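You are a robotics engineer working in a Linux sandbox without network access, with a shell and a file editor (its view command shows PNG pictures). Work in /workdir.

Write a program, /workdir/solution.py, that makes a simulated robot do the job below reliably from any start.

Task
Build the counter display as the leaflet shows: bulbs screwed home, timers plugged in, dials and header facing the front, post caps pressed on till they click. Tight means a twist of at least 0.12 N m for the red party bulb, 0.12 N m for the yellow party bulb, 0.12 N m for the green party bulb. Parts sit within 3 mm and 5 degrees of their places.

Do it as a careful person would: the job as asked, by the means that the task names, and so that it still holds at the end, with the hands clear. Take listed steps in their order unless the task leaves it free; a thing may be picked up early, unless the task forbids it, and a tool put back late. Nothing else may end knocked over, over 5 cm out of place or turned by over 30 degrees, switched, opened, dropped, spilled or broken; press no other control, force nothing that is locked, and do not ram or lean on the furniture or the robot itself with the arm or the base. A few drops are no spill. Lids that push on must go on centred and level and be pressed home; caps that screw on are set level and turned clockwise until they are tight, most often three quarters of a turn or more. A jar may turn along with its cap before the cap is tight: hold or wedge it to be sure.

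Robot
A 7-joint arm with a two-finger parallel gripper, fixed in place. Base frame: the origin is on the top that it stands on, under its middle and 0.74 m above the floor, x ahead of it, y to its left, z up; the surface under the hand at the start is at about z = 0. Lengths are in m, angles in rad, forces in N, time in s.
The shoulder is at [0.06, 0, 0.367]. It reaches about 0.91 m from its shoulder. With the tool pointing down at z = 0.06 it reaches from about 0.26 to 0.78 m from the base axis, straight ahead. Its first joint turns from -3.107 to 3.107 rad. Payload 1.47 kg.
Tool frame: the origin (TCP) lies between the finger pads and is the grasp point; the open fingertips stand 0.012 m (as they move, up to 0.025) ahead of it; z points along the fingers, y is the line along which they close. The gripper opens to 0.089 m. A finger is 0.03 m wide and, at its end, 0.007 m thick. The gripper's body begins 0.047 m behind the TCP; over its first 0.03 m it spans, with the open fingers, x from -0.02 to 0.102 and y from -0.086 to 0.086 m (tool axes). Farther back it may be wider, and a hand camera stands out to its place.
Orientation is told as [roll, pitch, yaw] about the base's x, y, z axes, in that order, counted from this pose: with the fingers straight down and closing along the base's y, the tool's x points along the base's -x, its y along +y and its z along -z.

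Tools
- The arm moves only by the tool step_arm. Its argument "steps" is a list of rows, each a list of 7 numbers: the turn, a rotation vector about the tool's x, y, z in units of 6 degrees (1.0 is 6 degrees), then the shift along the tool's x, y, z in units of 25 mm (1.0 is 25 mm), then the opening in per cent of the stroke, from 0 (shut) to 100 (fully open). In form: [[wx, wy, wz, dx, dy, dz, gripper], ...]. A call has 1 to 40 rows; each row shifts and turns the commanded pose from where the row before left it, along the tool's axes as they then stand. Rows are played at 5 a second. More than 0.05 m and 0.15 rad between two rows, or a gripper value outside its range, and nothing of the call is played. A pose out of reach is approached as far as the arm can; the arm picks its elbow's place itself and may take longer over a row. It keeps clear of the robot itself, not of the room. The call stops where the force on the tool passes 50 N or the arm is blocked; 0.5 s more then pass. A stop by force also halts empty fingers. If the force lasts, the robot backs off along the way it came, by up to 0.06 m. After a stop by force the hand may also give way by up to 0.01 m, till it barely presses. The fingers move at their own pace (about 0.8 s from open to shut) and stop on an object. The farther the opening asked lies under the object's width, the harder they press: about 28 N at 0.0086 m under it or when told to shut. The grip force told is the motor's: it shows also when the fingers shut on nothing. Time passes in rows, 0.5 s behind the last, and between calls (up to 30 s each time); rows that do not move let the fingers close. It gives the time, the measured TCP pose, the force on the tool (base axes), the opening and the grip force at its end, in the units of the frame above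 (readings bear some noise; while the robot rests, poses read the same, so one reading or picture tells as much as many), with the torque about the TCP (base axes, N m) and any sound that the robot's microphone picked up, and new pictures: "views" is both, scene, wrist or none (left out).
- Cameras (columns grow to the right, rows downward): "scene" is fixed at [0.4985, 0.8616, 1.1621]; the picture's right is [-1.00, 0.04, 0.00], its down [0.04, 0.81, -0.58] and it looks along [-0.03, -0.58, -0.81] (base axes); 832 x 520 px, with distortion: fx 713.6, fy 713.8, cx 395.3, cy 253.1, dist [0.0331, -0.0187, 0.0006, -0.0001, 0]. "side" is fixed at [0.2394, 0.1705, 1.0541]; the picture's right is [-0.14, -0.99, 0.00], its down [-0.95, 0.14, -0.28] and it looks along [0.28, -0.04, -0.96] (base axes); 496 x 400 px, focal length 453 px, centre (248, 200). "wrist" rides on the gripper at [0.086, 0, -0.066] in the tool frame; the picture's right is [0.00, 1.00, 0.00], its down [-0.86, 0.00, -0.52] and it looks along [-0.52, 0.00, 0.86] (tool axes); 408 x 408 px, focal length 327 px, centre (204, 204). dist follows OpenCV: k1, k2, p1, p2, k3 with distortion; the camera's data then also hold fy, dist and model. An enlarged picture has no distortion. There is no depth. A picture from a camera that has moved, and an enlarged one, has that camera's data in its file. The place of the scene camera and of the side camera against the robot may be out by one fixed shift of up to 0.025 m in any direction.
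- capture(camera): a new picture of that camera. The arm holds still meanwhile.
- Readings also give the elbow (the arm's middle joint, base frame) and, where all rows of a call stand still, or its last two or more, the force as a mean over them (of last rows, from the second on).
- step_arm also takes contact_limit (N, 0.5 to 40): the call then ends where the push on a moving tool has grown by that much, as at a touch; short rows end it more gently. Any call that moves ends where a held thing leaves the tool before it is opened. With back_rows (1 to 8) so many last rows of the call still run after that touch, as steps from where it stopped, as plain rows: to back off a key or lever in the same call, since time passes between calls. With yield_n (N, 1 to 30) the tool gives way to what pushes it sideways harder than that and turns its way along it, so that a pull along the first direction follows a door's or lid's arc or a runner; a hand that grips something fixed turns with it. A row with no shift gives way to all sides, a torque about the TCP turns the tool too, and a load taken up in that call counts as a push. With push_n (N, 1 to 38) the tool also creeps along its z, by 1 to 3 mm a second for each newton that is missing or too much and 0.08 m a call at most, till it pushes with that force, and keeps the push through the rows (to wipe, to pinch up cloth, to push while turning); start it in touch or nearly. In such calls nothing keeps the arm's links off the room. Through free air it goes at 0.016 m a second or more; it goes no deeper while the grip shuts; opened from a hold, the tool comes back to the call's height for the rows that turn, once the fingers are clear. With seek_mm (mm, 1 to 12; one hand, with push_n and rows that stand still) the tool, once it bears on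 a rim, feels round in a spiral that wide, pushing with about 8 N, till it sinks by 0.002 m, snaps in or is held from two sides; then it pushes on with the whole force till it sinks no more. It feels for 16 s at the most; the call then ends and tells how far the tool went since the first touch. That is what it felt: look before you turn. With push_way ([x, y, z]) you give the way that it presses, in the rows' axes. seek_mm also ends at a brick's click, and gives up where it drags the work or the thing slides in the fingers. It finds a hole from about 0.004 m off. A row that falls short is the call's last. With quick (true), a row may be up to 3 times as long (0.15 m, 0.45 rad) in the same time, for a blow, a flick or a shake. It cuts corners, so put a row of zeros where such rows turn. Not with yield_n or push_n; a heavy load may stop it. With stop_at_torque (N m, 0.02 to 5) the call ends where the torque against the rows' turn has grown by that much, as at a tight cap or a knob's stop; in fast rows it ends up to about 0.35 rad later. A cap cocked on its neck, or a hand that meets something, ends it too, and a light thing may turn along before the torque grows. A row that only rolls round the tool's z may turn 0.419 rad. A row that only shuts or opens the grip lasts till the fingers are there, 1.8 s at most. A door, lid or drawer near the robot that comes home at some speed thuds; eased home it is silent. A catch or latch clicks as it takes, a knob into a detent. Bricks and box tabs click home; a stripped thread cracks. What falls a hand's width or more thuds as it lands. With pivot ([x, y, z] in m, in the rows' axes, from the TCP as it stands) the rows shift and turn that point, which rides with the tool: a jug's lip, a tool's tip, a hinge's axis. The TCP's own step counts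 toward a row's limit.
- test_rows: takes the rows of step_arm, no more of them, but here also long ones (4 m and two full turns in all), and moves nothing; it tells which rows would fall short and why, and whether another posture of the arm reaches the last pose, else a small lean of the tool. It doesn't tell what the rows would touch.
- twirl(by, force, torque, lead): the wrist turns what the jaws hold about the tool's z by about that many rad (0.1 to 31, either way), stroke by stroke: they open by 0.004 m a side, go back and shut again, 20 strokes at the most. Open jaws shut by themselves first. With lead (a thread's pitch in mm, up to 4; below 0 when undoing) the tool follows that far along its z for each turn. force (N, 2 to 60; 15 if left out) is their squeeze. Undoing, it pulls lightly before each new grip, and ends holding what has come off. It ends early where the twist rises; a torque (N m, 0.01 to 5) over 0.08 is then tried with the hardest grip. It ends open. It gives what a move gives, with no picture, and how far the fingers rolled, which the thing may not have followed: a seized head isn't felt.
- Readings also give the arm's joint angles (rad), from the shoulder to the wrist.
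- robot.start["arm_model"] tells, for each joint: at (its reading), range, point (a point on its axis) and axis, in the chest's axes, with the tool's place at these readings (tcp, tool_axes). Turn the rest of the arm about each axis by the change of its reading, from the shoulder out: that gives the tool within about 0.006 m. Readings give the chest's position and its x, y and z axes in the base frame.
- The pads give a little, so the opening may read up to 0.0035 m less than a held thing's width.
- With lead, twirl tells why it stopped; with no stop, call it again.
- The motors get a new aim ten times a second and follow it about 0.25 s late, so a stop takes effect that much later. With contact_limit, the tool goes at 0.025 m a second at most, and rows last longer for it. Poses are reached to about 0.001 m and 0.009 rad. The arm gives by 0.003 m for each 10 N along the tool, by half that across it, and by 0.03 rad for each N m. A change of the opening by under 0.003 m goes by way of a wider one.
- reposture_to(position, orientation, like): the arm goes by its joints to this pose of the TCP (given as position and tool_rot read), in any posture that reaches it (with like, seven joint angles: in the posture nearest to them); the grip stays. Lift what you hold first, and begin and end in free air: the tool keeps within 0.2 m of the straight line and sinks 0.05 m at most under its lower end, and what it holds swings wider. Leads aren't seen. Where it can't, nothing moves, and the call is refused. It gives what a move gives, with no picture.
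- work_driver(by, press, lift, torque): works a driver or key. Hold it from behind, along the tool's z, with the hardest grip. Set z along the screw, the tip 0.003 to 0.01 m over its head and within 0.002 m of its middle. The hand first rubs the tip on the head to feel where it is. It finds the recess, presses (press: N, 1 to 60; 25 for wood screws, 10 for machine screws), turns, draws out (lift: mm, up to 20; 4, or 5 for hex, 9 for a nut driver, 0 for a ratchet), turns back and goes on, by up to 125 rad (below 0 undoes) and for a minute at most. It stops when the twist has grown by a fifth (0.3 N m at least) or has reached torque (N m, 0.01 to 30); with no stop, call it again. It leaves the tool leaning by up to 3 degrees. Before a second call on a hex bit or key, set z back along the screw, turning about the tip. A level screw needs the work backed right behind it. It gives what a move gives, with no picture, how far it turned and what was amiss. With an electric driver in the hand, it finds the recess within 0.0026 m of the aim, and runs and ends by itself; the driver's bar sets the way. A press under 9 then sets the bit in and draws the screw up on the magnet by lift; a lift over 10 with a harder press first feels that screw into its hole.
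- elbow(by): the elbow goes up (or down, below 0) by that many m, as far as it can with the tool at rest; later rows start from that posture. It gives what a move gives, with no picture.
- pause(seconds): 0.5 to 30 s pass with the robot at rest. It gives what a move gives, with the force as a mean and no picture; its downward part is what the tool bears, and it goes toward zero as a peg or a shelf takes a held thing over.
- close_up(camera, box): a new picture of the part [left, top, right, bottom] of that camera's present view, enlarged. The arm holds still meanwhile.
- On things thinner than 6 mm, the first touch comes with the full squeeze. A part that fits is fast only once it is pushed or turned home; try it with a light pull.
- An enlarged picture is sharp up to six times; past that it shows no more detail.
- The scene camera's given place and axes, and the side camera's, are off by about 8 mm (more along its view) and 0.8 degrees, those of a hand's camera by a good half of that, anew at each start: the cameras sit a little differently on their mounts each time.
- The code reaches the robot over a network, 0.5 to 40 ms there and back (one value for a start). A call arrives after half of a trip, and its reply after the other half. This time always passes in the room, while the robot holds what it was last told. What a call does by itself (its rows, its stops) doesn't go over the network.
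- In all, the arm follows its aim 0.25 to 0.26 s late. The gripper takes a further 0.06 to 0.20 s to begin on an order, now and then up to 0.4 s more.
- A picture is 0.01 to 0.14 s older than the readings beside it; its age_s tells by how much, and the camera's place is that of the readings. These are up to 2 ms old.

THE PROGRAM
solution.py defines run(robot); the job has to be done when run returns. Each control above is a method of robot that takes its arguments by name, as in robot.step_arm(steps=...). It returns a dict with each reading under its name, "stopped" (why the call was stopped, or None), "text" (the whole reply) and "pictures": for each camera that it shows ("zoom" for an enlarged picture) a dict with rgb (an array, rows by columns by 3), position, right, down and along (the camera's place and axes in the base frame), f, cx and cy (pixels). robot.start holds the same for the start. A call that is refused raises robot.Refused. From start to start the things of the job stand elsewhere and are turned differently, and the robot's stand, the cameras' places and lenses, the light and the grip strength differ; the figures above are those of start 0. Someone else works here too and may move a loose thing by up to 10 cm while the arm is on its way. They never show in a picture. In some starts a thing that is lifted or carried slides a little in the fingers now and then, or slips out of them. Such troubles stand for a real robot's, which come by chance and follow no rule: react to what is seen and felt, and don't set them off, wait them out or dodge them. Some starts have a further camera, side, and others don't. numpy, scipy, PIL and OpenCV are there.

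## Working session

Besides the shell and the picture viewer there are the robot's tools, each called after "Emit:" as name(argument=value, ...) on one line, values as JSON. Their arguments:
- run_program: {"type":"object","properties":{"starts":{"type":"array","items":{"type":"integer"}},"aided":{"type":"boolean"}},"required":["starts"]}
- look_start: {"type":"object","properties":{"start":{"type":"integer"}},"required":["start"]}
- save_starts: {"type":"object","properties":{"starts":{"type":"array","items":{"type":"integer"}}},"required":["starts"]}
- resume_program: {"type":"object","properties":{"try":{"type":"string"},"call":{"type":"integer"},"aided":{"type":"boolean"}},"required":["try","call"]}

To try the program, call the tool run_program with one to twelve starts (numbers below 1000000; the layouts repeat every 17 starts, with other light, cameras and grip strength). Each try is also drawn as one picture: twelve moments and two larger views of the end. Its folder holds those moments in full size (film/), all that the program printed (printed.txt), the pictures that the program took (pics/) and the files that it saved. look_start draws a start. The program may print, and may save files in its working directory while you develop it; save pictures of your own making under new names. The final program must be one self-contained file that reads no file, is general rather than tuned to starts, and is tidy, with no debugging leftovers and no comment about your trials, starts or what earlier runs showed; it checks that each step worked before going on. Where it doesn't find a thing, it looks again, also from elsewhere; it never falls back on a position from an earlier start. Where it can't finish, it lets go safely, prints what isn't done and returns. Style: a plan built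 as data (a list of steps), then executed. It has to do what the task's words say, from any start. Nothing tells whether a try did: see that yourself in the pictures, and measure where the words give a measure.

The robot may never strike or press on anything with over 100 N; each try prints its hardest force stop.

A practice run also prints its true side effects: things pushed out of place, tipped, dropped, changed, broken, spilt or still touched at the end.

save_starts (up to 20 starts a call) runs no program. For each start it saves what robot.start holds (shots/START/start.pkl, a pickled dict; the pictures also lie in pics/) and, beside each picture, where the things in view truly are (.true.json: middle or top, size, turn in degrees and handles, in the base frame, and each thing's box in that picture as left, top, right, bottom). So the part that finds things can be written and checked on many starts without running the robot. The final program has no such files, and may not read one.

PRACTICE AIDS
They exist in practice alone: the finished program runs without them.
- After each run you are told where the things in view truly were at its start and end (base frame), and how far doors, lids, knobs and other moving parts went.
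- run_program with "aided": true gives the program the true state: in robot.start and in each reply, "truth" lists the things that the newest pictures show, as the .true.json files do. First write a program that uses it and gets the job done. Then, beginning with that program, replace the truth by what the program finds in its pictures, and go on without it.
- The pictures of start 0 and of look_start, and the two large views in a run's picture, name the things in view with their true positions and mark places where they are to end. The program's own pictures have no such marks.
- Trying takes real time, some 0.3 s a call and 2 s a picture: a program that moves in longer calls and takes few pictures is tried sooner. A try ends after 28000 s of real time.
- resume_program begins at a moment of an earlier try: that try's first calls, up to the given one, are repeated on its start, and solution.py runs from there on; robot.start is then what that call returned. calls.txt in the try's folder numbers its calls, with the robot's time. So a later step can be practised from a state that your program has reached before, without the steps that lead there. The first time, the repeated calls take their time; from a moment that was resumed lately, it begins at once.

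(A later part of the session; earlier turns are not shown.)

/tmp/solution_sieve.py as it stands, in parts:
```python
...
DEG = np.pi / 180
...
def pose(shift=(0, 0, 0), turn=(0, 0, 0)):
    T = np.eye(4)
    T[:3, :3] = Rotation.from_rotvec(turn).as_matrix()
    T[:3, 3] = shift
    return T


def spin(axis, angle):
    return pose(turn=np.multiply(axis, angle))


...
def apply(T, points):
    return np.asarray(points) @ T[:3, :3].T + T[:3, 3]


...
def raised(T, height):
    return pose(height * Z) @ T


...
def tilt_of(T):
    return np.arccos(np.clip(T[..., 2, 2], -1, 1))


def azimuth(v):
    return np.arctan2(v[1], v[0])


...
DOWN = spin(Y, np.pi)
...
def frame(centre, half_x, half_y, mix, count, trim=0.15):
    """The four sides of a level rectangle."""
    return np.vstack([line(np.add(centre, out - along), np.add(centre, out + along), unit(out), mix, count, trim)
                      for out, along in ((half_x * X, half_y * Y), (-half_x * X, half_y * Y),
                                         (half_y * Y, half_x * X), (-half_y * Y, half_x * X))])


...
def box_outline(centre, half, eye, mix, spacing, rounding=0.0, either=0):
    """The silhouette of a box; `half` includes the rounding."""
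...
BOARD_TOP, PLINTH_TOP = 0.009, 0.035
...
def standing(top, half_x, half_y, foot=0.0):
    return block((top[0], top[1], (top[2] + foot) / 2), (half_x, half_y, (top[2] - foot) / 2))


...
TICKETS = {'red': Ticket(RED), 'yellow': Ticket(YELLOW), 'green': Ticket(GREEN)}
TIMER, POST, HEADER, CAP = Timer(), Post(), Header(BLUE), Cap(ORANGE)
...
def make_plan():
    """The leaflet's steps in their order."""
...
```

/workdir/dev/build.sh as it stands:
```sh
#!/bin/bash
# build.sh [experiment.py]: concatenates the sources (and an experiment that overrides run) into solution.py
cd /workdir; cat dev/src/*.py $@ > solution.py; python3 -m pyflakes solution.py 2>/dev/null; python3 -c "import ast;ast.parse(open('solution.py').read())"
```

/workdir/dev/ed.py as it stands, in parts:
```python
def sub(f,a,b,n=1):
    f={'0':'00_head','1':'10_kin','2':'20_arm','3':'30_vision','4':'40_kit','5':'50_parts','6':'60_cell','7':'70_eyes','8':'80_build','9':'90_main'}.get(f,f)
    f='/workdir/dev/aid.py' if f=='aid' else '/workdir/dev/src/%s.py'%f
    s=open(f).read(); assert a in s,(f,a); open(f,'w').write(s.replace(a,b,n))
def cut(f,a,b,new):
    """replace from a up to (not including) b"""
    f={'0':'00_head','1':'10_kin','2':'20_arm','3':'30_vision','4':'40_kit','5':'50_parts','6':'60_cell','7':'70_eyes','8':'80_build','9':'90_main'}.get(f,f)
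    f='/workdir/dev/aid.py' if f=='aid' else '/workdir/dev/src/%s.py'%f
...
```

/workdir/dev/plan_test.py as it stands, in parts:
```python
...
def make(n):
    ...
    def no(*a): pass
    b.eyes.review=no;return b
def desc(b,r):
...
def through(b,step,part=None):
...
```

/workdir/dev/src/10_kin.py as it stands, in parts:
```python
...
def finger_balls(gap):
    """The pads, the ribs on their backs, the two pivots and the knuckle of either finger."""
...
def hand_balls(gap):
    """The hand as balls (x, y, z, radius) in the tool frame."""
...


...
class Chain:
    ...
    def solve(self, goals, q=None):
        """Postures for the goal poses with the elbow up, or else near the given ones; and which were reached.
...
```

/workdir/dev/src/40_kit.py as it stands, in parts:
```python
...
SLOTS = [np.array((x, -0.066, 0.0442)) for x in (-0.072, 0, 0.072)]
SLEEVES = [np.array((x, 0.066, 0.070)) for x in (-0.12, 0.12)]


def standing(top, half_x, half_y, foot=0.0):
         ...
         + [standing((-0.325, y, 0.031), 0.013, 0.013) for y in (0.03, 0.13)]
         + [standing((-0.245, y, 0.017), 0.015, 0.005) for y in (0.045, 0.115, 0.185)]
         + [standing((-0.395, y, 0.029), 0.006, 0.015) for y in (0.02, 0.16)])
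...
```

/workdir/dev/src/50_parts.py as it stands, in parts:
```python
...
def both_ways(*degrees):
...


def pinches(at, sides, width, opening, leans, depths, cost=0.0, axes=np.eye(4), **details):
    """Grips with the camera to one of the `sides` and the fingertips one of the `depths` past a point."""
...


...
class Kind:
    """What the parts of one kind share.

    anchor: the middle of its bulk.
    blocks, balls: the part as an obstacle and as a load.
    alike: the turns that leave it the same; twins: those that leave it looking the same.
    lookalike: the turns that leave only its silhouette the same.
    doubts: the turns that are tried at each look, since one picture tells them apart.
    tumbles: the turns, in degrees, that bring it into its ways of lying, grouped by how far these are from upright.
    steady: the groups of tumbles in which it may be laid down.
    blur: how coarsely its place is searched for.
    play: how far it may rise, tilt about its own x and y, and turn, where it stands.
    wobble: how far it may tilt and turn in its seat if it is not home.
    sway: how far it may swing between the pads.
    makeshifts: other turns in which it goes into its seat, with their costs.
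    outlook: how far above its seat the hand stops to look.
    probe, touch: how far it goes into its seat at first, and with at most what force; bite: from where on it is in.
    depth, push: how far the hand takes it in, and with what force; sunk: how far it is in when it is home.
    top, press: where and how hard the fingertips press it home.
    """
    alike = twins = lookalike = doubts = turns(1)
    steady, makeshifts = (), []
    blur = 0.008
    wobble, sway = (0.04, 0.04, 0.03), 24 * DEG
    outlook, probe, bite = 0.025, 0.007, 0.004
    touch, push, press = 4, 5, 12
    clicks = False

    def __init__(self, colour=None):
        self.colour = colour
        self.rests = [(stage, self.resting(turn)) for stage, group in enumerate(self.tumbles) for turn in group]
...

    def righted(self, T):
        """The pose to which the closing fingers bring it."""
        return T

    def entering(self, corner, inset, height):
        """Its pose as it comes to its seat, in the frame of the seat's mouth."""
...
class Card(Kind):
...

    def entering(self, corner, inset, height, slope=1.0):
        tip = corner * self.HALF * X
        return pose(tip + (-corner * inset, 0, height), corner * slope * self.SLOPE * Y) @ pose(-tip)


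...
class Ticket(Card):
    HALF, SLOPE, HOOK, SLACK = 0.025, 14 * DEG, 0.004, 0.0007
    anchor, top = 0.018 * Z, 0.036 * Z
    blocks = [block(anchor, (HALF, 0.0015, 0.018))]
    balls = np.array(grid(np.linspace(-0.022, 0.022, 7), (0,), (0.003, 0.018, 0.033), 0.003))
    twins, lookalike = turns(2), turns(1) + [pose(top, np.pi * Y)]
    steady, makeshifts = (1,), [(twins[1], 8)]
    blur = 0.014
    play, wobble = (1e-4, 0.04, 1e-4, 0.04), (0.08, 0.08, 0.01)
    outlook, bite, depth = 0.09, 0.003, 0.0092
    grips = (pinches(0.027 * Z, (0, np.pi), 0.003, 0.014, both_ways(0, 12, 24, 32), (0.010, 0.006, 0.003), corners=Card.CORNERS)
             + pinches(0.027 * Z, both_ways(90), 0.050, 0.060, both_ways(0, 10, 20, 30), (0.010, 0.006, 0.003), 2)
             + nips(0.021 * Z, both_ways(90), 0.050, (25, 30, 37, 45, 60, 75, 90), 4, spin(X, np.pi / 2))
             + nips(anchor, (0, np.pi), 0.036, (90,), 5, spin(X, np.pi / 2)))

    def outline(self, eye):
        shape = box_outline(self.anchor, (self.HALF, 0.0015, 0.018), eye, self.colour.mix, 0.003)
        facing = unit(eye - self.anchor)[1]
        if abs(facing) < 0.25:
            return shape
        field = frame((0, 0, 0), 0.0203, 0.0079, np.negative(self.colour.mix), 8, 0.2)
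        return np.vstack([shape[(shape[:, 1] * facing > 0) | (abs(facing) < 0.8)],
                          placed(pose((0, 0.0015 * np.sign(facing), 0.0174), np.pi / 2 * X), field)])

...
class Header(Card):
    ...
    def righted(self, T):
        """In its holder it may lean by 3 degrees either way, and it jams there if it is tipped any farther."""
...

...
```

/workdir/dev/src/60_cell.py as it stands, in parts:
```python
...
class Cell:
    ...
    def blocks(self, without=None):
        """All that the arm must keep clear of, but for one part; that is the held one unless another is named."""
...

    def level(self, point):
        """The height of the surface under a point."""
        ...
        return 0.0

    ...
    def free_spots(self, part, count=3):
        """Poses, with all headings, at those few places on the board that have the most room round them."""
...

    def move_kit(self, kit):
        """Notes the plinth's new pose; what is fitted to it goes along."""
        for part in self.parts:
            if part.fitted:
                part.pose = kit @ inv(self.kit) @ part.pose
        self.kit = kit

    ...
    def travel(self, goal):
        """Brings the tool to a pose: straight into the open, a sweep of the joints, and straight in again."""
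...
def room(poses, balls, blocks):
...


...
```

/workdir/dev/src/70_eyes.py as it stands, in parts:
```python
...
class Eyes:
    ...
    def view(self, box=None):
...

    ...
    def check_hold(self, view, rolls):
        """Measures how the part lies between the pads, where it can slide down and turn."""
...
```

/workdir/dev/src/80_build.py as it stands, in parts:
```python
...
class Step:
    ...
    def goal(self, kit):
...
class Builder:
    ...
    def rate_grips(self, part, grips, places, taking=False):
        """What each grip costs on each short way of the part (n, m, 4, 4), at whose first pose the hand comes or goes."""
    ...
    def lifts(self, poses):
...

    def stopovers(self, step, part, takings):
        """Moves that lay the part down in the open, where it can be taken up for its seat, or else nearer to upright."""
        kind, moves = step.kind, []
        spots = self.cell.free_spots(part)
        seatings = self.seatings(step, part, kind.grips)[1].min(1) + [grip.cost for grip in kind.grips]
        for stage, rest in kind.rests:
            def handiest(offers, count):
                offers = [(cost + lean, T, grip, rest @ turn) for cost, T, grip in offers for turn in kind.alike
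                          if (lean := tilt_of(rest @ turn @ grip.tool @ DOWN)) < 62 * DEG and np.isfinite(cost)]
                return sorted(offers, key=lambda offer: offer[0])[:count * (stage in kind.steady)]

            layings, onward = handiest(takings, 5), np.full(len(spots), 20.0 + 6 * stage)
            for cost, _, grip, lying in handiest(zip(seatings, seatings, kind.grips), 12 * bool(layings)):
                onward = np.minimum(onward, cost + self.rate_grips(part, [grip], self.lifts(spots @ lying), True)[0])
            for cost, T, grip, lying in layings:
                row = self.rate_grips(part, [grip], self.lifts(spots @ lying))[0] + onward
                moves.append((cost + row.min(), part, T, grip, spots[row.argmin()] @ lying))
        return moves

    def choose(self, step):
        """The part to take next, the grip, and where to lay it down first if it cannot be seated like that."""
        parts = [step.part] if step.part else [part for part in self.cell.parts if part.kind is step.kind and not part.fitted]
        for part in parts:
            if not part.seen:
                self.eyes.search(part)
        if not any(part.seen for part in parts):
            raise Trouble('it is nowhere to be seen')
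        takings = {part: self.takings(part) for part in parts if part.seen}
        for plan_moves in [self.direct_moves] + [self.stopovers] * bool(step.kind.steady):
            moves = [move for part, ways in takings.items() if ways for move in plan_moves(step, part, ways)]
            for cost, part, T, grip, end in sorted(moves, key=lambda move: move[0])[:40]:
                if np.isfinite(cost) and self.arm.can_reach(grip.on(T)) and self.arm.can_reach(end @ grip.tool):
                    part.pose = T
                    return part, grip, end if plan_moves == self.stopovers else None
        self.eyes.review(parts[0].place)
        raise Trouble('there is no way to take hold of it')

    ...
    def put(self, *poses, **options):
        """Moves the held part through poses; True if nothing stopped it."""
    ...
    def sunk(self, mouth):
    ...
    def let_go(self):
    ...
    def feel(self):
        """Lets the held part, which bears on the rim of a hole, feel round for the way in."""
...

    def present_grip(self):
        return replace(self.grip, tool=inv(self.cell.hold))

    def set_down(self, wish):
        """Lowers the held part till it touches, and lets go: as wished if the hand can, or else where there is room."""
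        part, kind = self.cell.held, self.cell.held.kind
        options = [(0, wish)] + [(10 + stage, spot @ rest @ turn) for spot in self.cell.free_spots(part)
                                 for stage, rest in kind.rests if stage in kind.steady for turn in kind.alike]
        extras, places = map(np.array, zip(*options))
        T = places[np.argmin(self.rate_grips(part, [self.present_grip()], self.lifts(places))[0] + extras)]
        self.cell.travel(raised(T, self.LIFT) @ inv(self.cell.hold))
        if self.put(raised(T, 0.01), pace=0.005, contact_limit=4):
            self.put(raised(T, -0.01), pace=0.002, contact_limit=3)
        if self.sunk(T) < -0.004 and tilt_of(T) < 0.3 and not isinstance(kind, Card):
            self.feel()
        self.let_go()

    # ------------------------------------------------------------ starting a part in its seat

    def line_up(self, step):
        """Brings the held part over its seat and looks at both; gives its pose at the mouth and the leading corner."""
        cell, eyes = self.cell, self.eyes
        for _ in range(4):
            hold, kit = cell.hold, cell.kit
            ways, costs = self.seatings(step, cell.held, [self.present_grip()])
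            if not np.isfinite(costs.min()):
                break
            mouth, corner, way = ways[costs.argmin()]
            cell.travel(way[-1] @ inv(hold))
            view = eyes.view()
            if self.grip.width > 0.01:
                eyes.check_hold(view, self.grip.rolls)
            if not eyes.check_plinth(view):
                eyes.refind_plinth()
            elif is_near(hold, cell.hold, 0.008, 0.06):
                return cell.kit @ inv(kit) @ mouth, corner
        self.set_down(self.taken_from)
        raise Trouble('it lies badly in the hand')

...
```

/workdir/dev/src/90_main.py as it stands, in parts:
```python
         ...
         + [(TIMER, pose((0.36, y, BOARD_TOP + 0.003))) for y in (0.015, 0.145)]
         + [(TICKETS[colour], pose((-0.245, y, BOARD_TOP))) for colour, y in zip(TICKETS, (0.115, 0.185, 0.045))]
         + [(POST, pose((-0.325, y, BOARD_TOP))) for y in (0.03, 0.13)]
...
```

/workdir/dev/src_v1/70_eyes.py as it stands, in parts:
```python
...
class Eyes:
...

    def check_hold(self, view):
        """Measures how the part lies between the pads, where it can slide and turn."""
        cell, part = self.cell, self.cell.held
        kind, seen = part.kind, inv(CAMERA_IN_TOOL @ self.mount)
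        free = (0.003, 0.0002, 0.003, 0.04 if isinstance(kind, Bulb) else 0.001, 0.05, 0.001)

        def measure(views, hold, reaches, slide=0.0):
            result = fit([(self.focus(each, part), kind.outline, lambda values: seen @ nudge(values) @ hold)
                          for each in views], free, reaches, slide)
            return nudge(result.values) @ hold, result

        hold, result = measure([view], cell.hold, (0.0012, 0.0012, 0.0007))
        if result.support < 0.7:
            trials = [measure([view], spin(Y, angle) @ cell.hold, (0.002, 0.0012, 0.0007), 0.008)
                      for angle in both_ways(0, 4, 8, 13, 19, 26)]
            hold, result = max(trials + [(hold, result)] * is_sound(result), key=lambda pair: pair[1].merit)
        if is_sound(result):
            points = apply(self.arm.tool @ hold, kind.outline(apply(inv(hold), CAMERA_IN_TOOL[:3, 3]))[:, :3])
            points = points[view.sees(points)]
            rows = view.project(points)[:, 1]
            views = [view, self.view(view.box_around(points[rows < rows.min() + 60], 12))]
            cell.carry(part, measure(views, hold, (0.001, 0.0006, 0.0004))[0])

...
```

```bash
cd /workdir/dev; export OMP_NUM_THREADS=1; cat > /tmp/e.py <<'EOF'
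from ed import *
sub('5',"""        shape = box_outline(self.anchor, (self.HALF, 0.0015, 0.018), eye, self.colour.mix, 0.003)""",
"""        shape = box_outline(self.anchor, (0.0247, 0.0015, 0.0178), eye, self.colour.mix, 0.003)""")
sub('5',"frame((0, 0, 0), 0.0203, 0.0079,","frame((0, 0, 0), 0.02005, 0.0078,")
sub('5','''    def righted(self, T):
        """In its holder it may lean by 3 degrees either way, and it jams there if it is tipped any farther."""
        return pose(T[:3, 3], azimuth(T[:, 0]) * Z) if tilt_of(T) < 0.1 else T

''','')
sub('5','''    def entering(self, corner, inset, height, slope=1.0):''','''    def righted(self, T):
        """In its holder it may lean by 3 degrees either way, and it jams there if it is tipped any farther."""
        return pose(T[:3, 3], azimuth(T[:, 0]) * Z) if tilt_of(T) < 0.1 else T

    def entering(self, corner, inset, height, slope=1.0):''')
sub('5',"steady, makeshifts = (1,), [(twins[1], 8)]\n    blur = 0.014","steady, makeshifts = (1,), [(twins[1], 8)] + [(spin(X, lean), 3) for lean in both_ways(3)]\n    racks = [pose(foot) @ turn for foot, turn in itertools.product(TICKET_RACKS, twins)]\n    blur = 0.014")
sub('5',"both_ways(0, 10, 20, 30), (0.010, 0.006, 0.003), 2)","both_ways(0, 9, 14, 17, 25), (0.010, 0.006, 0.003), 2)")
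sub('5',"    steady, makeshifts = (), []\n","    steady, racks, makeshifts = (), [], []\n")
sub('5',"    steady: the groups of tumbles in which it may be laid down.\n","    steady: the groups of tumbles in which it may be laid down; racks: where it may be stood up on the board.\n")
sub('4',"SLEEVES = [np.array((x, 0.066, 0.070)) for x in (-0.12, 0.12)]\n","SLEEVES = [np.array((x, 0.066, 0.070)) for x in (-0.12, 0.12)]\nTICKET_RACKS = [(-0.245, y, BOARD_TOP) for y in (0.115, 0.185, 0.045)]\n")
sub('4',"[standing((-0.245, y, 0.017), 0.015, 0.005) for y in (0.045, 0.115, 0.185)]","[standing((x, y, 0.017), 0.015, 0.005) for x, y, _ in TICKET_RACKS]")
sub('9',"[(TICKETS[colour], pose((-0.245, y, BOARD_TOP))) for colour, y in zip(TICKETS, (0.115, 0.185, 0.045))]","[(TICKETS[colour], pose(foot)) for colour, foot in zip(TICKETS, TICKET_RACKS)]")
sub('6','''    def move_kit(self, kit):''','''    def free_racks(self, part):
        """Poses in which the part can be stood up on the board."""
        return np.array([T for T in (self.board @ rack for rack in part.kind.racks)
                         if all(other is part or norm(other.place - T[:3, 3]) > 0.045 for other in self.parts)])

    def move_kit(self, kit):''')
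cut('8','    def stopovers(self, step, part, takings):','    def choose(self, step):','''    def stopovers(self, step, part, takings):
        """Moves that put the part down where it can be taken up for its seat, or else nearer to upright."""
        kind, moves = step.kind, []
        seatings = self.seatings(step, part, kind.grips)[1].min(1) + [grip.cost for grip in kind.grips]
        for stage, rest, spots in self.resting_places(part):
            def handiest(offers, count):
                offers = [(cost + lean, T, grip, rest @ turn) for cost, T, grip in offers for turn in kind.alike
                          if (lean := tilt_of(rest @ turn @ grip.tool @ DOWN)) < 62 * DEG and np.isfinite(cost)]
                return sorted(offers, key=lambda offer: offer[0])[:count]

            layings, onward = handiest(takings, 5), np.full(len(spots), 20.0 + 6 * stage)
            for cost, _, grip, lying in handiest(zip(seatings, seatings, kind.grips), 12 * bool(layings)):
                onward = np.minimum(onward, cost + self.rate_grips(part, [grip], self.lifts(spots @ lying), True)[0])
            for cost, T, grip, lying in layings:
                row = self.rate_grips(part, [grip], self.lifts(spots @ lying))[0] + onward
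                moves.append((cost + row.min(), part, T, grip, spots[row.argmin()] @ lying))
        return moves

    def resting_places(self, part):
        """The ways to put a part down: how far that is from upright, its pose at a spot, and the spots."""
        spots, racks = self.cell.free_spots(part), self.cell.free_racks(part)
        return ([(stage, rest, spots) for stage, rest in part.kind.rests if stage in part.kind.steady]
                + [(0, np.eye(4), racks)] * bool(len(racks)))

''')
cut('8','        options = [(0, wish)] + [(10 + stage','        self.let_go()\n\n    # ------------------------------------------------------------ starting','''        options = [(0, wish)] + [(10 + stage, spot @ rest @ turn) for stage, rest, spots in self.resting_places(part)
                                 for spot in spots for turn in kind.alike]
        extras, places = map(np.array, zip(*options))
        T = places[np.argmin(self.rate_grips(part, [self.present_grip()], self.lifts(places))[0] + extras)]
        self.cell.travel(raised(T, self.LIFT) @ inv(self.cell.hold))
        self.check_hold(self.eyes.view())
        if self.put(raised(T, 0.015), pace=0.005, contact_limit=4):
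            self.put(raised(T, -0.01), pace=0.002, contact_limit=3)
        if self.sunk(T) < -0.004 and tilt_of(T) < 0.3 and 0 in self.grip.corners:
            self.feel()
''')
sub('8','''            if self.grip.width > 0.01:
                eyes.check_hold(view, self.grip.rolls)
''','''            self.check_hold(view)
''')
sub('8','''    def present_grip(self):''','''    def check_hold(self, view):
        """Measures how the part lies in the hand; a card between the pads shows the camera too little for that."""
        if self.grip.width > 0.01:
            self.eyes.check_hold(view, self.grip.rolls)

    def present_grip(self):''')
EOF
PYTHONPATH=. python /tmp/e.py; cd ..; bash dev/build.sh; cd dev; cat > plan_test3.py <<'EOF'
from plan_test import *
rng=np.random.default_rng(int(sys.argv[1]))
for n in map(int,sys.argv[2:]):
    b=make(n);plan=make_plan();print('layout',n)
    for step in plan:
        parts=[p for p in b.cell.parts if p.kind is step.kind and not p.fitted]
        if step.kind in TICKETS.values() or step.kind is POST:
            r=b.choose(step);ways,c=b.seatings(step,r[0],[r[1]]);print('  ',step.title[12:],desc(b,r),'way',c.argmin(),'cost %.1f'%c.min())
            p=parts[0];home=p.place*(1,1,0)
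            for k in range(2):
                stage,rest=step.kind.rests[1+k]
                for _ in range(200):
                    p.pose=pose(home+(*rng.uniform(-.1,.1,2),BOARD_TOP),rng.uniform(0,7)*Z)@rest
                    if b.cell.level(p.place)==BOARD_TOP and room(p.pose[None],p.kind.balls,[k for k in b.cell.blocks(p) if k[0][2,3]>.005])[0]>.003: break
                step.part=p
                print('      ',(1000*apply(inv(b.cell.kit),p.place)[:2]).round(),*through(b,step)[0],sep=' ; ')
        p=parts[0];p.pose=step.goal(b.cell.kit);p.fitted=True
EOF
(python plan_test3.py 1 14 7 0 > /tmp/a.txt &  python plan_test3.py 2 2 3 6 > /tmp/b.txt; wait); cat /tmp/a.txt /tmp/b.txt
```

```text
layout 14
   red ticket lean 24 seat 24 w3 d5 way 3 cost 8.7
       ; [-303.   81.] ; FAIL
       ; [-290.  207.] ; lean 0 seat 90 w36 d60 STOP [149. 144.] tilt 89 (3s) ; lean 0 seat 90 w50 d50 STOP [156. 169.] tilt 89 (5s) ; lean 0 seat 90 w50 d50 STOP [156. 169.] tilt 89 (4s) ; lean 0 seat 90 w50 d50 STOP [156. 169.] tilt 89 (4s) ; LOOP
   yellow ticket lean 17 seat 17 w50 d20 way 0 cost 1.9
       ; [-177.  140.] ; lean 60 seat 30 w50 d50 STOP [-245.  185.] tilt 0 (5s) ; lean 17 seat 17 w50 d20 (2s)
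       ; [-168.  188.] ; lean 0 seat 90 w50 d50 STOP [-236.  169.] tilt 89 (5s) ; lean 0 seat 90 w50 d50 STOP [-236.  169.] tilt 89 (3s) ; lean 0 seat 90 w50 d50 STOP [-236.  169.] tilt 89 (4s) ; lean 0 seat 90 w50 d50 STOP [-236.  169.] tilt 89 (4s) ; LOOP
   green ticket lean 17 seat 17 w50 d20 way 0 cost 1.7
       ; [-312.   89.] ; FAIL
       ; [-273.  -12.] ; FAIL
    left post lean 0 seat 0 w16 d0 way 0 cost 0.1
       ; [-304.   -8.] ; FAIL
       ; [-418.  -12.] ; lean 30 seat 60 w16 d20 (1s)
    right post lean 0 seat 0 w16 d0 way 0 cost 0.1
       ; [-309.  208.] ; lean 0 seat 90 w16 d15 STOP [-137.  116.] tilt 89 (4s) ; lean 30 seat 60 w16 d15 (1s)
       ; [-234.  228.] ; lean 30 seat 60 w16 d10 (0s)
layout 7
   red ticket lean 12 seat 12 w3 d10 way 1 cost 1.3
       ; [-325.  202.] ; FAIL
       ; [-216.  142.] ; lean 15 seat 75 w50 d50 STOP [149. 144.] tilt 89 (4s) ; lean 0 seat 90 w50 d50 STOP [140. 142.] tilt 89 (5s) ; lean 0 seat 90 w50 d50 STOP [140. 142.] tilt 89 (5s) ; lean 0 seat 90 w50 d50 STOP [140. 142.] tilt 89 (5s) ; LOOP
   yellow ticket lean 12 seat 12 w3 d10 way 1 cost 0.5
       ; [-159.  120.] ; lean 65 seat 25 w50 d50 STOP [-245.  185.] tilt 0 (5s) ; lean 12 seat 12 w3 d10 (3s)
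       ; [-171.  189.] ; lean 0 seat 90 w50 d50 STOP [ 31. 176.] tilt 89 (6s) ; lean 0 seat 90 w50 d50 STOP [ 31. 176.] tilt 89 (6s) ; lean 0 seat 90 w50 d50 STOP [ 31. 176.] tilt 89 (5s) ; lean 0 seat 90 w50 d50 STOP [ 31. 176.] tilt 89 (5s) ; LOOP
   green ticket lean 12 seat 12 w3 d10 way 1 cost 0.5
       ; [-199.  124.] ; lean 60 seat 30 w50 d50 (0s)
       ; [-190.  135.] ; lean 0 seat 90 w50 d50 STOP [ 56. 151.] tilt 89 (5s) ; lean 53 seat 37 w50 d50 (0s)
    left post lean 0 seat 0 w16 d0 way 0 cost 0.1
       ; [-345.  -26.] ; FAIL
       ; [-420.  -41.] ; FAIL
    right post lean 0 seat 0 w16 d0 way 0 cost 0.0
       ; [-299.   69.] ; lean 0 seat 90 w16 d15 STOP [117. 116.] tilt 89 (3s) ; lean 30 seat 60 w16 d15 (0s)
       ; [-353.   32.] ; FAIL
layout 0
   red ticket lean 12 seat 12 w3 d10 way 0 cost 1.1
       ; [-266.  223.] ; FAIL
       ; [-316.  181.] ; FAIL
   yellow ticket lean 0 seat 0 w3 d10 way 0 cost 0.7
       ; [-283.  115.] ; lean 45 seat 135 w50 d50 STOP [ 37. 165.] tilt 89 (4s) ; lean 60 seat 30 w50 d50 (0s)
       ; [-307.  215.] ; FAIL
   green ticket lean 0 seat 0 w3 d10 way 0 cost 1.4
       ; [-333.   85.] ; FAIL
       ; [-228.  -12.] ; lean 60 seat 150 w50 d50 STOP [  3. 155.] tilt 89 (4s) ; lean 53 seat 37 w50 d50 (0s)
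    left post lean 12 seat 12 w16 d0 way 0 cost 0.3
       ; [-294.   80.] ; lean 15 seat 105 w16 d15 STOP [105. 183.] tilt 89 (4s) ; lean 45 seat 45 w16 d20 (1s)
       ; [-414.  -22.] ; FAIL
    right post lean 12 seat 12 w16 d0 way 0 cost 0.2
       ; [-355.  171.] ; FAIL
       ; [-272.  161.] ; FAIL
layout 2
   red ticket lean 0 seat 0 w3 d10 way 0 cost 1.7
       ; [-330.   79.] ; FAIL
       ; [-166.  154.] ; lean 0 seat 90 w50 d50 STOP [-51. 176.] tilt 89 (6s) ; lean 0 seat 90 w50 d50 STOP [-51. 176.] tilt 89 (5s) ; lean 0 seat 90 w50 d50 STOP [-51. 176.] tilt 89 (6s) ; lean 0 seat 90 w50 d50 STOP [-51. 176.] tilt 89 (6s) ; LOOP
   yellow ticket lean 12 seat 12 w3 d10 way 0 cost 1.1
       ; [-323.  173.] ; FAIL
       ; [-250.  153.] ; lean 0 seat 90 w50 d50 STOP [-220.  178.] tilt 89 (4s) ; lean 0 seat 90 w50 d50 STOP [-220.  178.] tilt 89 (6s) ; lean 0 seat 90 w50 d50 STOP [-220.  178.] tilt 89 (5s) ; lean 0 seat 90 w50 d50 STOP [-220.  178.] tilt 89 (6s) ; LOOP
   green ticket lean 17 seat 17 w50 d20 way 0 cost 1.8
       ; [-204.  -52.] ; lean 0 seat 90 w50 d50 STOP [-220.  142.] tilt 89 (3s) ; lean 0 seat 90 w50 d50 STOP [-220.  142.] tilt 89 (5s) ; lean 0 seat 90 w50 d50 STOP [-220.  142.] tilt 89 (5s) ; lean 0 seat 90 w50 d50 STOP [-220.  142.] tilt 89 (5s) ; LOOP
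       ; [-157.  137.] ; lean 0 seat 90 w50 d50 STOP [-220.  178.] tilt 89 (4s) ; lean 0 seat 90 w50 d50 STOP [-220.  178.] tilt 89 (6s) ; lean 0 seat 90 w50 d50 STOP [-220.  178.] tilt 89 (6s) ; lean 0 seat 90 w50 d50 STOP [-220.  178.] tilt 89 (5s) ; LOOP
    left post lean 0 seat 0 w16 d0 way 0 cost 0.1
       ; [-276.  -53.] ; lean 30 seat 60 w16 d10 (0s)
       ; [-294.  125.] ; lean 30 seat 60 w16 d15 (0s)
    right post lean 0 seat 0 w16 d0 way 0 cost 0.2
       ; [-416.  209.] ; FAIL
       ; [-316.  195.] ; lean 0 seat 90 w16 d15 STOP [-137.  116.] tilt 89 (4s) ; lean 30 seat 60 w16 d15 (0s)
layout 3
   red ticket lean 9 seat 9 w50 d20 way 0 cost 0.2
       ; [-198.   99.] ; lean 0 seat 90 w50 d50 STOP [-76. 151.] tilt 89 (4s) ; lean 53 seat 37 w50 d50 (0s)
       ; [-276.   88.] ; lean 0 seat 90 w50 d50 STOP [-76. 151.] tilt 89 (5s) ; lean 53 seat 37 w50 d50 (0s)
   yellow ticket lean 0 seat 0 w3 d10 way 0 cost 0.6
       ; [-209.   89.] ; lean 0 seat 90 w50 d50 STOP [-76. 151.] tilt 89 (5s) ; lean 53 seat 37 w50 d50 (0s)
       ; [-189.  173.] ; lean 0 seat 90 w50 d50 STOP [-76. 151.] tilt 89 (5s) ; lean 53 seat 37 w50 d50 (0s)
   green ticket lean 9 seat 9 w50 d20 way 0 cost 0.9
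       ; [-236.    7.] ; FAIL
       ; [-219.   14.] ; FAIL
    left post lean 0 seat 0 w16 d0 way 0 cost 0.1
       ; [-371.  -52.] ; FAIL
       ; [-354.   54.] ; FAIL
    right post lean 12 seat 12 w16 d0 way 0 cost 0.3
       ; [-338.  229.] ; FAIL
       ; [-280.   81.] ; lean 0 seat 90 w16 d15 STOP [-137.  116.] tilt 89 (4s) ; lean 30 seat 60 w16 d15 (0s)
layout 6
   red ticket lean 0 seat 0 w3 d10 way 1 cost 1.3
       ; [-144.  148.] ; lean 0 seat 90 w50 d50 STOP [ 17. 165.] tilt 89 (6s) ; lean 60 seat 30 w50 d50 (0s)
       ; [-303.   77.] ; FAIL
   yellow ticket lean 0 seat 0 w3 d10 way 0 cost 0.8
       ; [-327.  174.] ; FAIL
       ; [-272.  228.] ; lean 15 seat 75 w50 d50 STOP [ 17. 165.] tilt 89 (5s) ; lean 60 seat 30 w50 d50 (0s)
   green ticket lean 0 seat 0 w3 d10 way 1 cost 1.5
       ; [-198.  132.] ; lean 0 seat 90 w50 d50 STOP [ 17. 165.] tilt 89 (5s) ; lean 53 seat 37 w50 d50 (0s)
       ; [-315.   84.] ; FAIL
    left post lean 0 seat 0 w16 d0 way 0 cost 0.2
       ; [-312.   69.] ; FAIL
       ; [-362.   38.] ; lean 45 seat 45 w16 d25 (0s)
    right post lean 0 seat 0 w16 d0 way 0 cost 0.2
       ; [-285.   70.] ; lean 55 seat 35 w16 d25 (0s)
       ; [-423.   90.] ; FAIL
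```

```bash
cd /workdir; cat dev/exp_drop.py; for f in runs/0{23,26,29,31,33}_start*/printed.txt; do grep -B6 "the part has left" $f | grep -E "~moved|~stopped|choose|hold|part has left|heard" | cut -c1-170 | sed "s|^|$(basename $(dirname $f)) |"; done | head -70
```

```text
VARIANTS=[('ticket',),('post','cap'),('timer','green bulb')]
RNG=np.random.default_rng();PENDING=[]
_swing=Cell.swing
def swing(self,q):
    arm=self.arm
    if self.held and PENDING:
        PENDING.pop();poses=self.chain.forward(sweep(arm.q,q))[0];n=int(len(poses)*RNG.uniform(.1,.8))+1
        arm.glide(*poses[:n+1][:0:-3][::-1]);print(' DROP',SPY.n,'at',SPY.kit((arm.tool@self.hold)[:3,3]))
        arm.opening=min(STROKE,arm.gap+.02);arm.play(arm.still(3));arm.opening=0;arm.play(arm.still());arm.play(arm.still(2));raise Lost('by hand')
    _swing(self,q)
Cell.swing=swing
_perf=Builder.perform
def perform(self,step):
    PENDING[:]=[1];return _perf(self,step)
Builder.perform=perform
_run=run
def run(robot):
    global ONLY
    ONLY=VARIANTS[ticket_no(TAG)%len(VARIANTS)];print(ONLY);_run(robot)
TAG='d1'
023_start19  choose 204 lean 0 seat 0 roll 0 w 52 
023_start19   ~stopped 210 step_arm stopped in row 8: the held thing left the tool; the commanded pose is now the measured one
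023_start19 plug in the left timer: the part has left the fingers
023_start19  choose 215 lean 1 seat 0 roll 0 w 52 
023_start19   ~heard 223 step_arm thud
023_start19   ~stopped 223 step_arm stopped in row 18: the held thing left the tool; the commanded pose is now the measured one
023_start19   ~moved 223 step_arm t=553 dial timer [373. 138. 129.] -> [242. 241.  37.] yaw -39.0 -178.0 tilt 122 tcp [213. 188. 163.]
023_start19 plug in the left timer: the part has left the fingers
029_start48  choose 58 lean 22 seat 20 roll 0 w 50 
029_start48   ~heard 65 step_arm thud
029_start48   ~stopped 65 step_arm stopped in row 12: the held thing left the tool; the commanded pose is now the measured one
029_start48   ~moved 65 step_arm t=147 yellow price ticket [-210.  135.   67.] -> [-139.  124.   11.] yaw -90.0 -90.0 tilt 90 tcp [-93.  72. 170.]
029_start48 slot in the yellow ticket: the part has left the fingers
029_start48  choose 74 lean 0 seat 90 roll 0 w 50 stopover [ 96. 151.  10.] tilt 89
029_start48  choose 90 lean 53 seat 37 roll 0 w 50 
029_start48   ~stopped 99 step_arm stopped in row 8: the held thing left the tool; the commanded pose is now the measured one
029_start48 slot in the yellow ticket: the part has left the fingers
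031_start61  choose 320 lean 0 seat 0 roll 0 w 16 
031_start61   ~heard 330 step_arm thud
031_start61   ~stopped 330 step_arm stopped in row 8: the held thing left the tool; the commanded pose is now the measured one
031_start61   ~moved 330 step_arm t=639 grooved post [-326.  130.   98.] -> [-241.   61.   98.] yaw -135.0 -135.0 tilt 0 tcp [-130.   66.  309.]
031_start61   ~moved 330 step_arm t=639 grooved post [-326.   30.  187.] -> [-326.  130.   98.] yaw -135.0 -135.0 tilt 0 tcp [-130.   66.  309.]
031_start61 stand up the left post: the part has left the fingers
031_start64  choose 352 lean 12 seat 12 roll 0 w 16 
031_start64   ~heard 361 step_arm thud
031_start64   ~stopped 361 step_arm stopped in row 18: the held thing left the tool; the commanded pose is now the measured one
031_start64   ~moved 361 step_arm t=725 grooved post [-324.  130.  186.] -> [-145.  208.   54.] yaw -91.0 176.0 tilt 64 tcp [-59. 131. 332.]
031_start64 stand up the right post: the part has left the fingers
031_start64  choose 513 lean 6 seat 15 roll 0 w 23 
031_start64   ~heard 521 step_arm thud
031_start64   ~stopped 521 step_arm stopped in row 10: the held thing left the tool; the commanded pose is now the measured one
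031_start64   ~moved 521 step_arm t=1322 post cap [-119.   66.  212.] -> [-266.   66.   20.] yaw 0.0 87.0 tilt 90 tcp [-257.  110.  220.]
031_start64   ~moved 521 step_arm t=1322 post cap [-367.   26.  108.] -> [-119.   66.  212.] yaw -100.0 0.0 tilt 0 tcp [-257.  110.  220.]
031_start64 press on the right cap: the part has left the fingers
031_start64  choose 724 lean 30 seat 60 roll 0 w 23 
031_start64 press on the right cap: the part has left the fingers
031_start66  choose 204 lean 23 seat 0 roll 0 w 52 
031_start66   ~moved 211 step_arm t=439 dial timer [335. 148.  75.] -> [356. 118.  68.] yaw 38.0 84.0 tilt 138 tcp [347. 157. 152.]
031_start66   ~stopped 212 step_arm stopped in row 3: the held thing left the tool; the commanded pose is now the measured one
031_start66   ~moved 212 step_arm t=440 dial timer [337.  19.  38.] -> [322.  23.  35.] yaw -5.0 9.0 tilt 24 tcp [334. 163. 153.]
031_start66   ~moved 212 step_arm t=440 dial timer [356. 118.  68.] -> [307. 122.  44.] yaw 84.0 102.0 tilt 147 tcp [334. 163. 153.]
031_start66 plug in the left timer: the part has left the fingers
031_start66   ~moved 828 step_arm t=2103 post cap [-281.  -35.   19.] -> [-280.  -35.   18.] yaw 150.0 150.0 tilt 0 tcp [-286.  -45.   42.]
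031_start66  choose 831 lean 21 seat 45 roll 0 w 23 
031_start66   ~stopped 837 step_arm stopped in row 8: the held thing left the tool; the commanded pose is now the measured one
031_start66 press on the right cap: the part has left the fingers
033_start70  choose 342 lean 0 seat 0 roll 0 w 16 
033_start70   ~heard 351 step_arm thud
033_start70   ~stopped 351 step_arm stopped in row 29: the held thing left the tool; the commanded pose is now the measured one
033_start70   ~moved 351 step_arm t=703 grooved post [-328.  131.  189.] -> [-31. 156.  98.] yaw -90.0 167.0 tilt 1 tcp [ 15. 142. 331.]
033_start70 stand up the right post: the part has left the fingers
033_start70  choose 428 lean 0 seat 0 roll 0 w 23 
033_start70   ~heard 437 step_arm thud
033_start70   ~moved 437 step_arm t=874 post cap [-387.    1.  106.] -> [122. 125.  18.] yaw 6.0 -89.0 tilt 0 tcp [125. 125. 272.]
033_start70 press on the right cap: the part has left the fingers
033_start82  choose 733 lean 15 seat 105 roll 0 w 50 stopover [-104.  169.   10.] tilt 89
033_start82  choose 748 lean 15 seat 105 roll 0 w 50 stopover [-104.  169.   10.] tilt 89
033_start82   ~stopped 756 step_arm stopped in row 8: the held thing left the tool; the commanded pose is now the measured one
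033_start82 slot in the green ticket: the part has left the fingers
```

```bash
cd /workdir/dev; export OMP_NUM_THREADS=1; cat > t_tmp.py <<'EOF'
from plan_test import *
b=make(14);p=b.cell.parts[5]
for side in (90,-90):
  for op in (0.060,0.056):
    for depth in (0.010,0.003):
        out=[]
        for lean in range(8,27,3):
            for sg in (1,-1):
                g=pinches(0.027*Z,[side*DEG],0.05,op,[sg*lean*DEG],[depth])[0]
                if g.tool[1,2]>0: continue
                T=p.pose@g.tool;P=np.array([T@pose(-.06*Z),T,raised(T,.04)])
                q,ok=b.arm.chain.solve(P)
                out.append('%d:%s%s'%(lean,'' if ok.all() else 'X',(1000*room(P,np.vstack([hand_balls(op),finger_balls(.05)]),b.cell.blocks(p))).round().astype(int).tolist()))
        print(side,op,depth,*out)
print(finger_balls(.06)[-8:])
EOF
python t_tmp.py
```

```text
90 0.06 0.01 8:[-8, -8, -8] 11:[-8, -8, -8] 14:[-2, -8, -8] 17:[4, -8, -8] 20:[10, -8, -8] 23:[13, -6, -6] 26:[17, -2, -2]
90 0.06 0.003 8:[-8, -8, -8] 11:[-7, -8, -8] 14:[0, -8, -8] 17:[6, -8, -8] 20:[11, -7, -7] 23:[15, -3, -3] 26:[20, 0, 0]
90 0.056 0.01 8:[-7, -7, -7] 11:[-7, -7, -7] 14:[-2, -7, -7] 17:[4, -7, -7] 20:[11, -7, -7] 23:[15, -6, -6] 26:[18, -2, -2]
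90 0.056 0.003 8:[-7, -7, -7] 11:[-7, -7, -7] 14:[0, -7, -7] 17:[6, -7, -7] 20:[13, -6, -6] 23:[16, -3, -3] 26:[21, 0, 0]
-90 0.06 0.01 8:[-8, -8, -8] 11:[-8, -8, -8] 14:[-2, -8, -8] 17:[4, -8, -8] 20:[10, -8, -8] 23:[13, -6, -6] 26:[17, -2, -2]
-90 0.06 0.003 8:[-8, -8, -8] 11:[-7, -8, -8] 14:[0, -8, -8] 17:[6, -8, -8] 20:[11, -7, -7] 23:[15, -3, -3] 26:[20, 0, 0]
-90 0.056 0.01 8:[-7, -7, -7] 11:[-7, -7, -7] 14:[-2, -7, -7] 17:[4, -7, -7] 20:[11, -7, -7] 23:[15, -6, -6] 26:[18, -2, -2]
-90 0.056 0.003 8:[-7, -7, -7] 11:[-7, -7, -7] 14:[0, -7, -7] 17:[6, -7, -7] 20:[13, -6, -6] 23:[16, -3, -3] 26:[21, 0, 0]
[[ 0.   -0.06 -0.04  0.01]
 [ 0.    0.06 -0.04  0.01]
 [-0.   -0.07 -0.06  0.01]
 [-0.    0.07 -0.06  0.01]
 [ 0.   -0.07 -0.06  0.01]
 [ 0.    0.07 -0.06  0.01]
 [ 0.   -0.06 -0.07  0.01]
 [ 0.    0.06 -0.07  0.01]]
```

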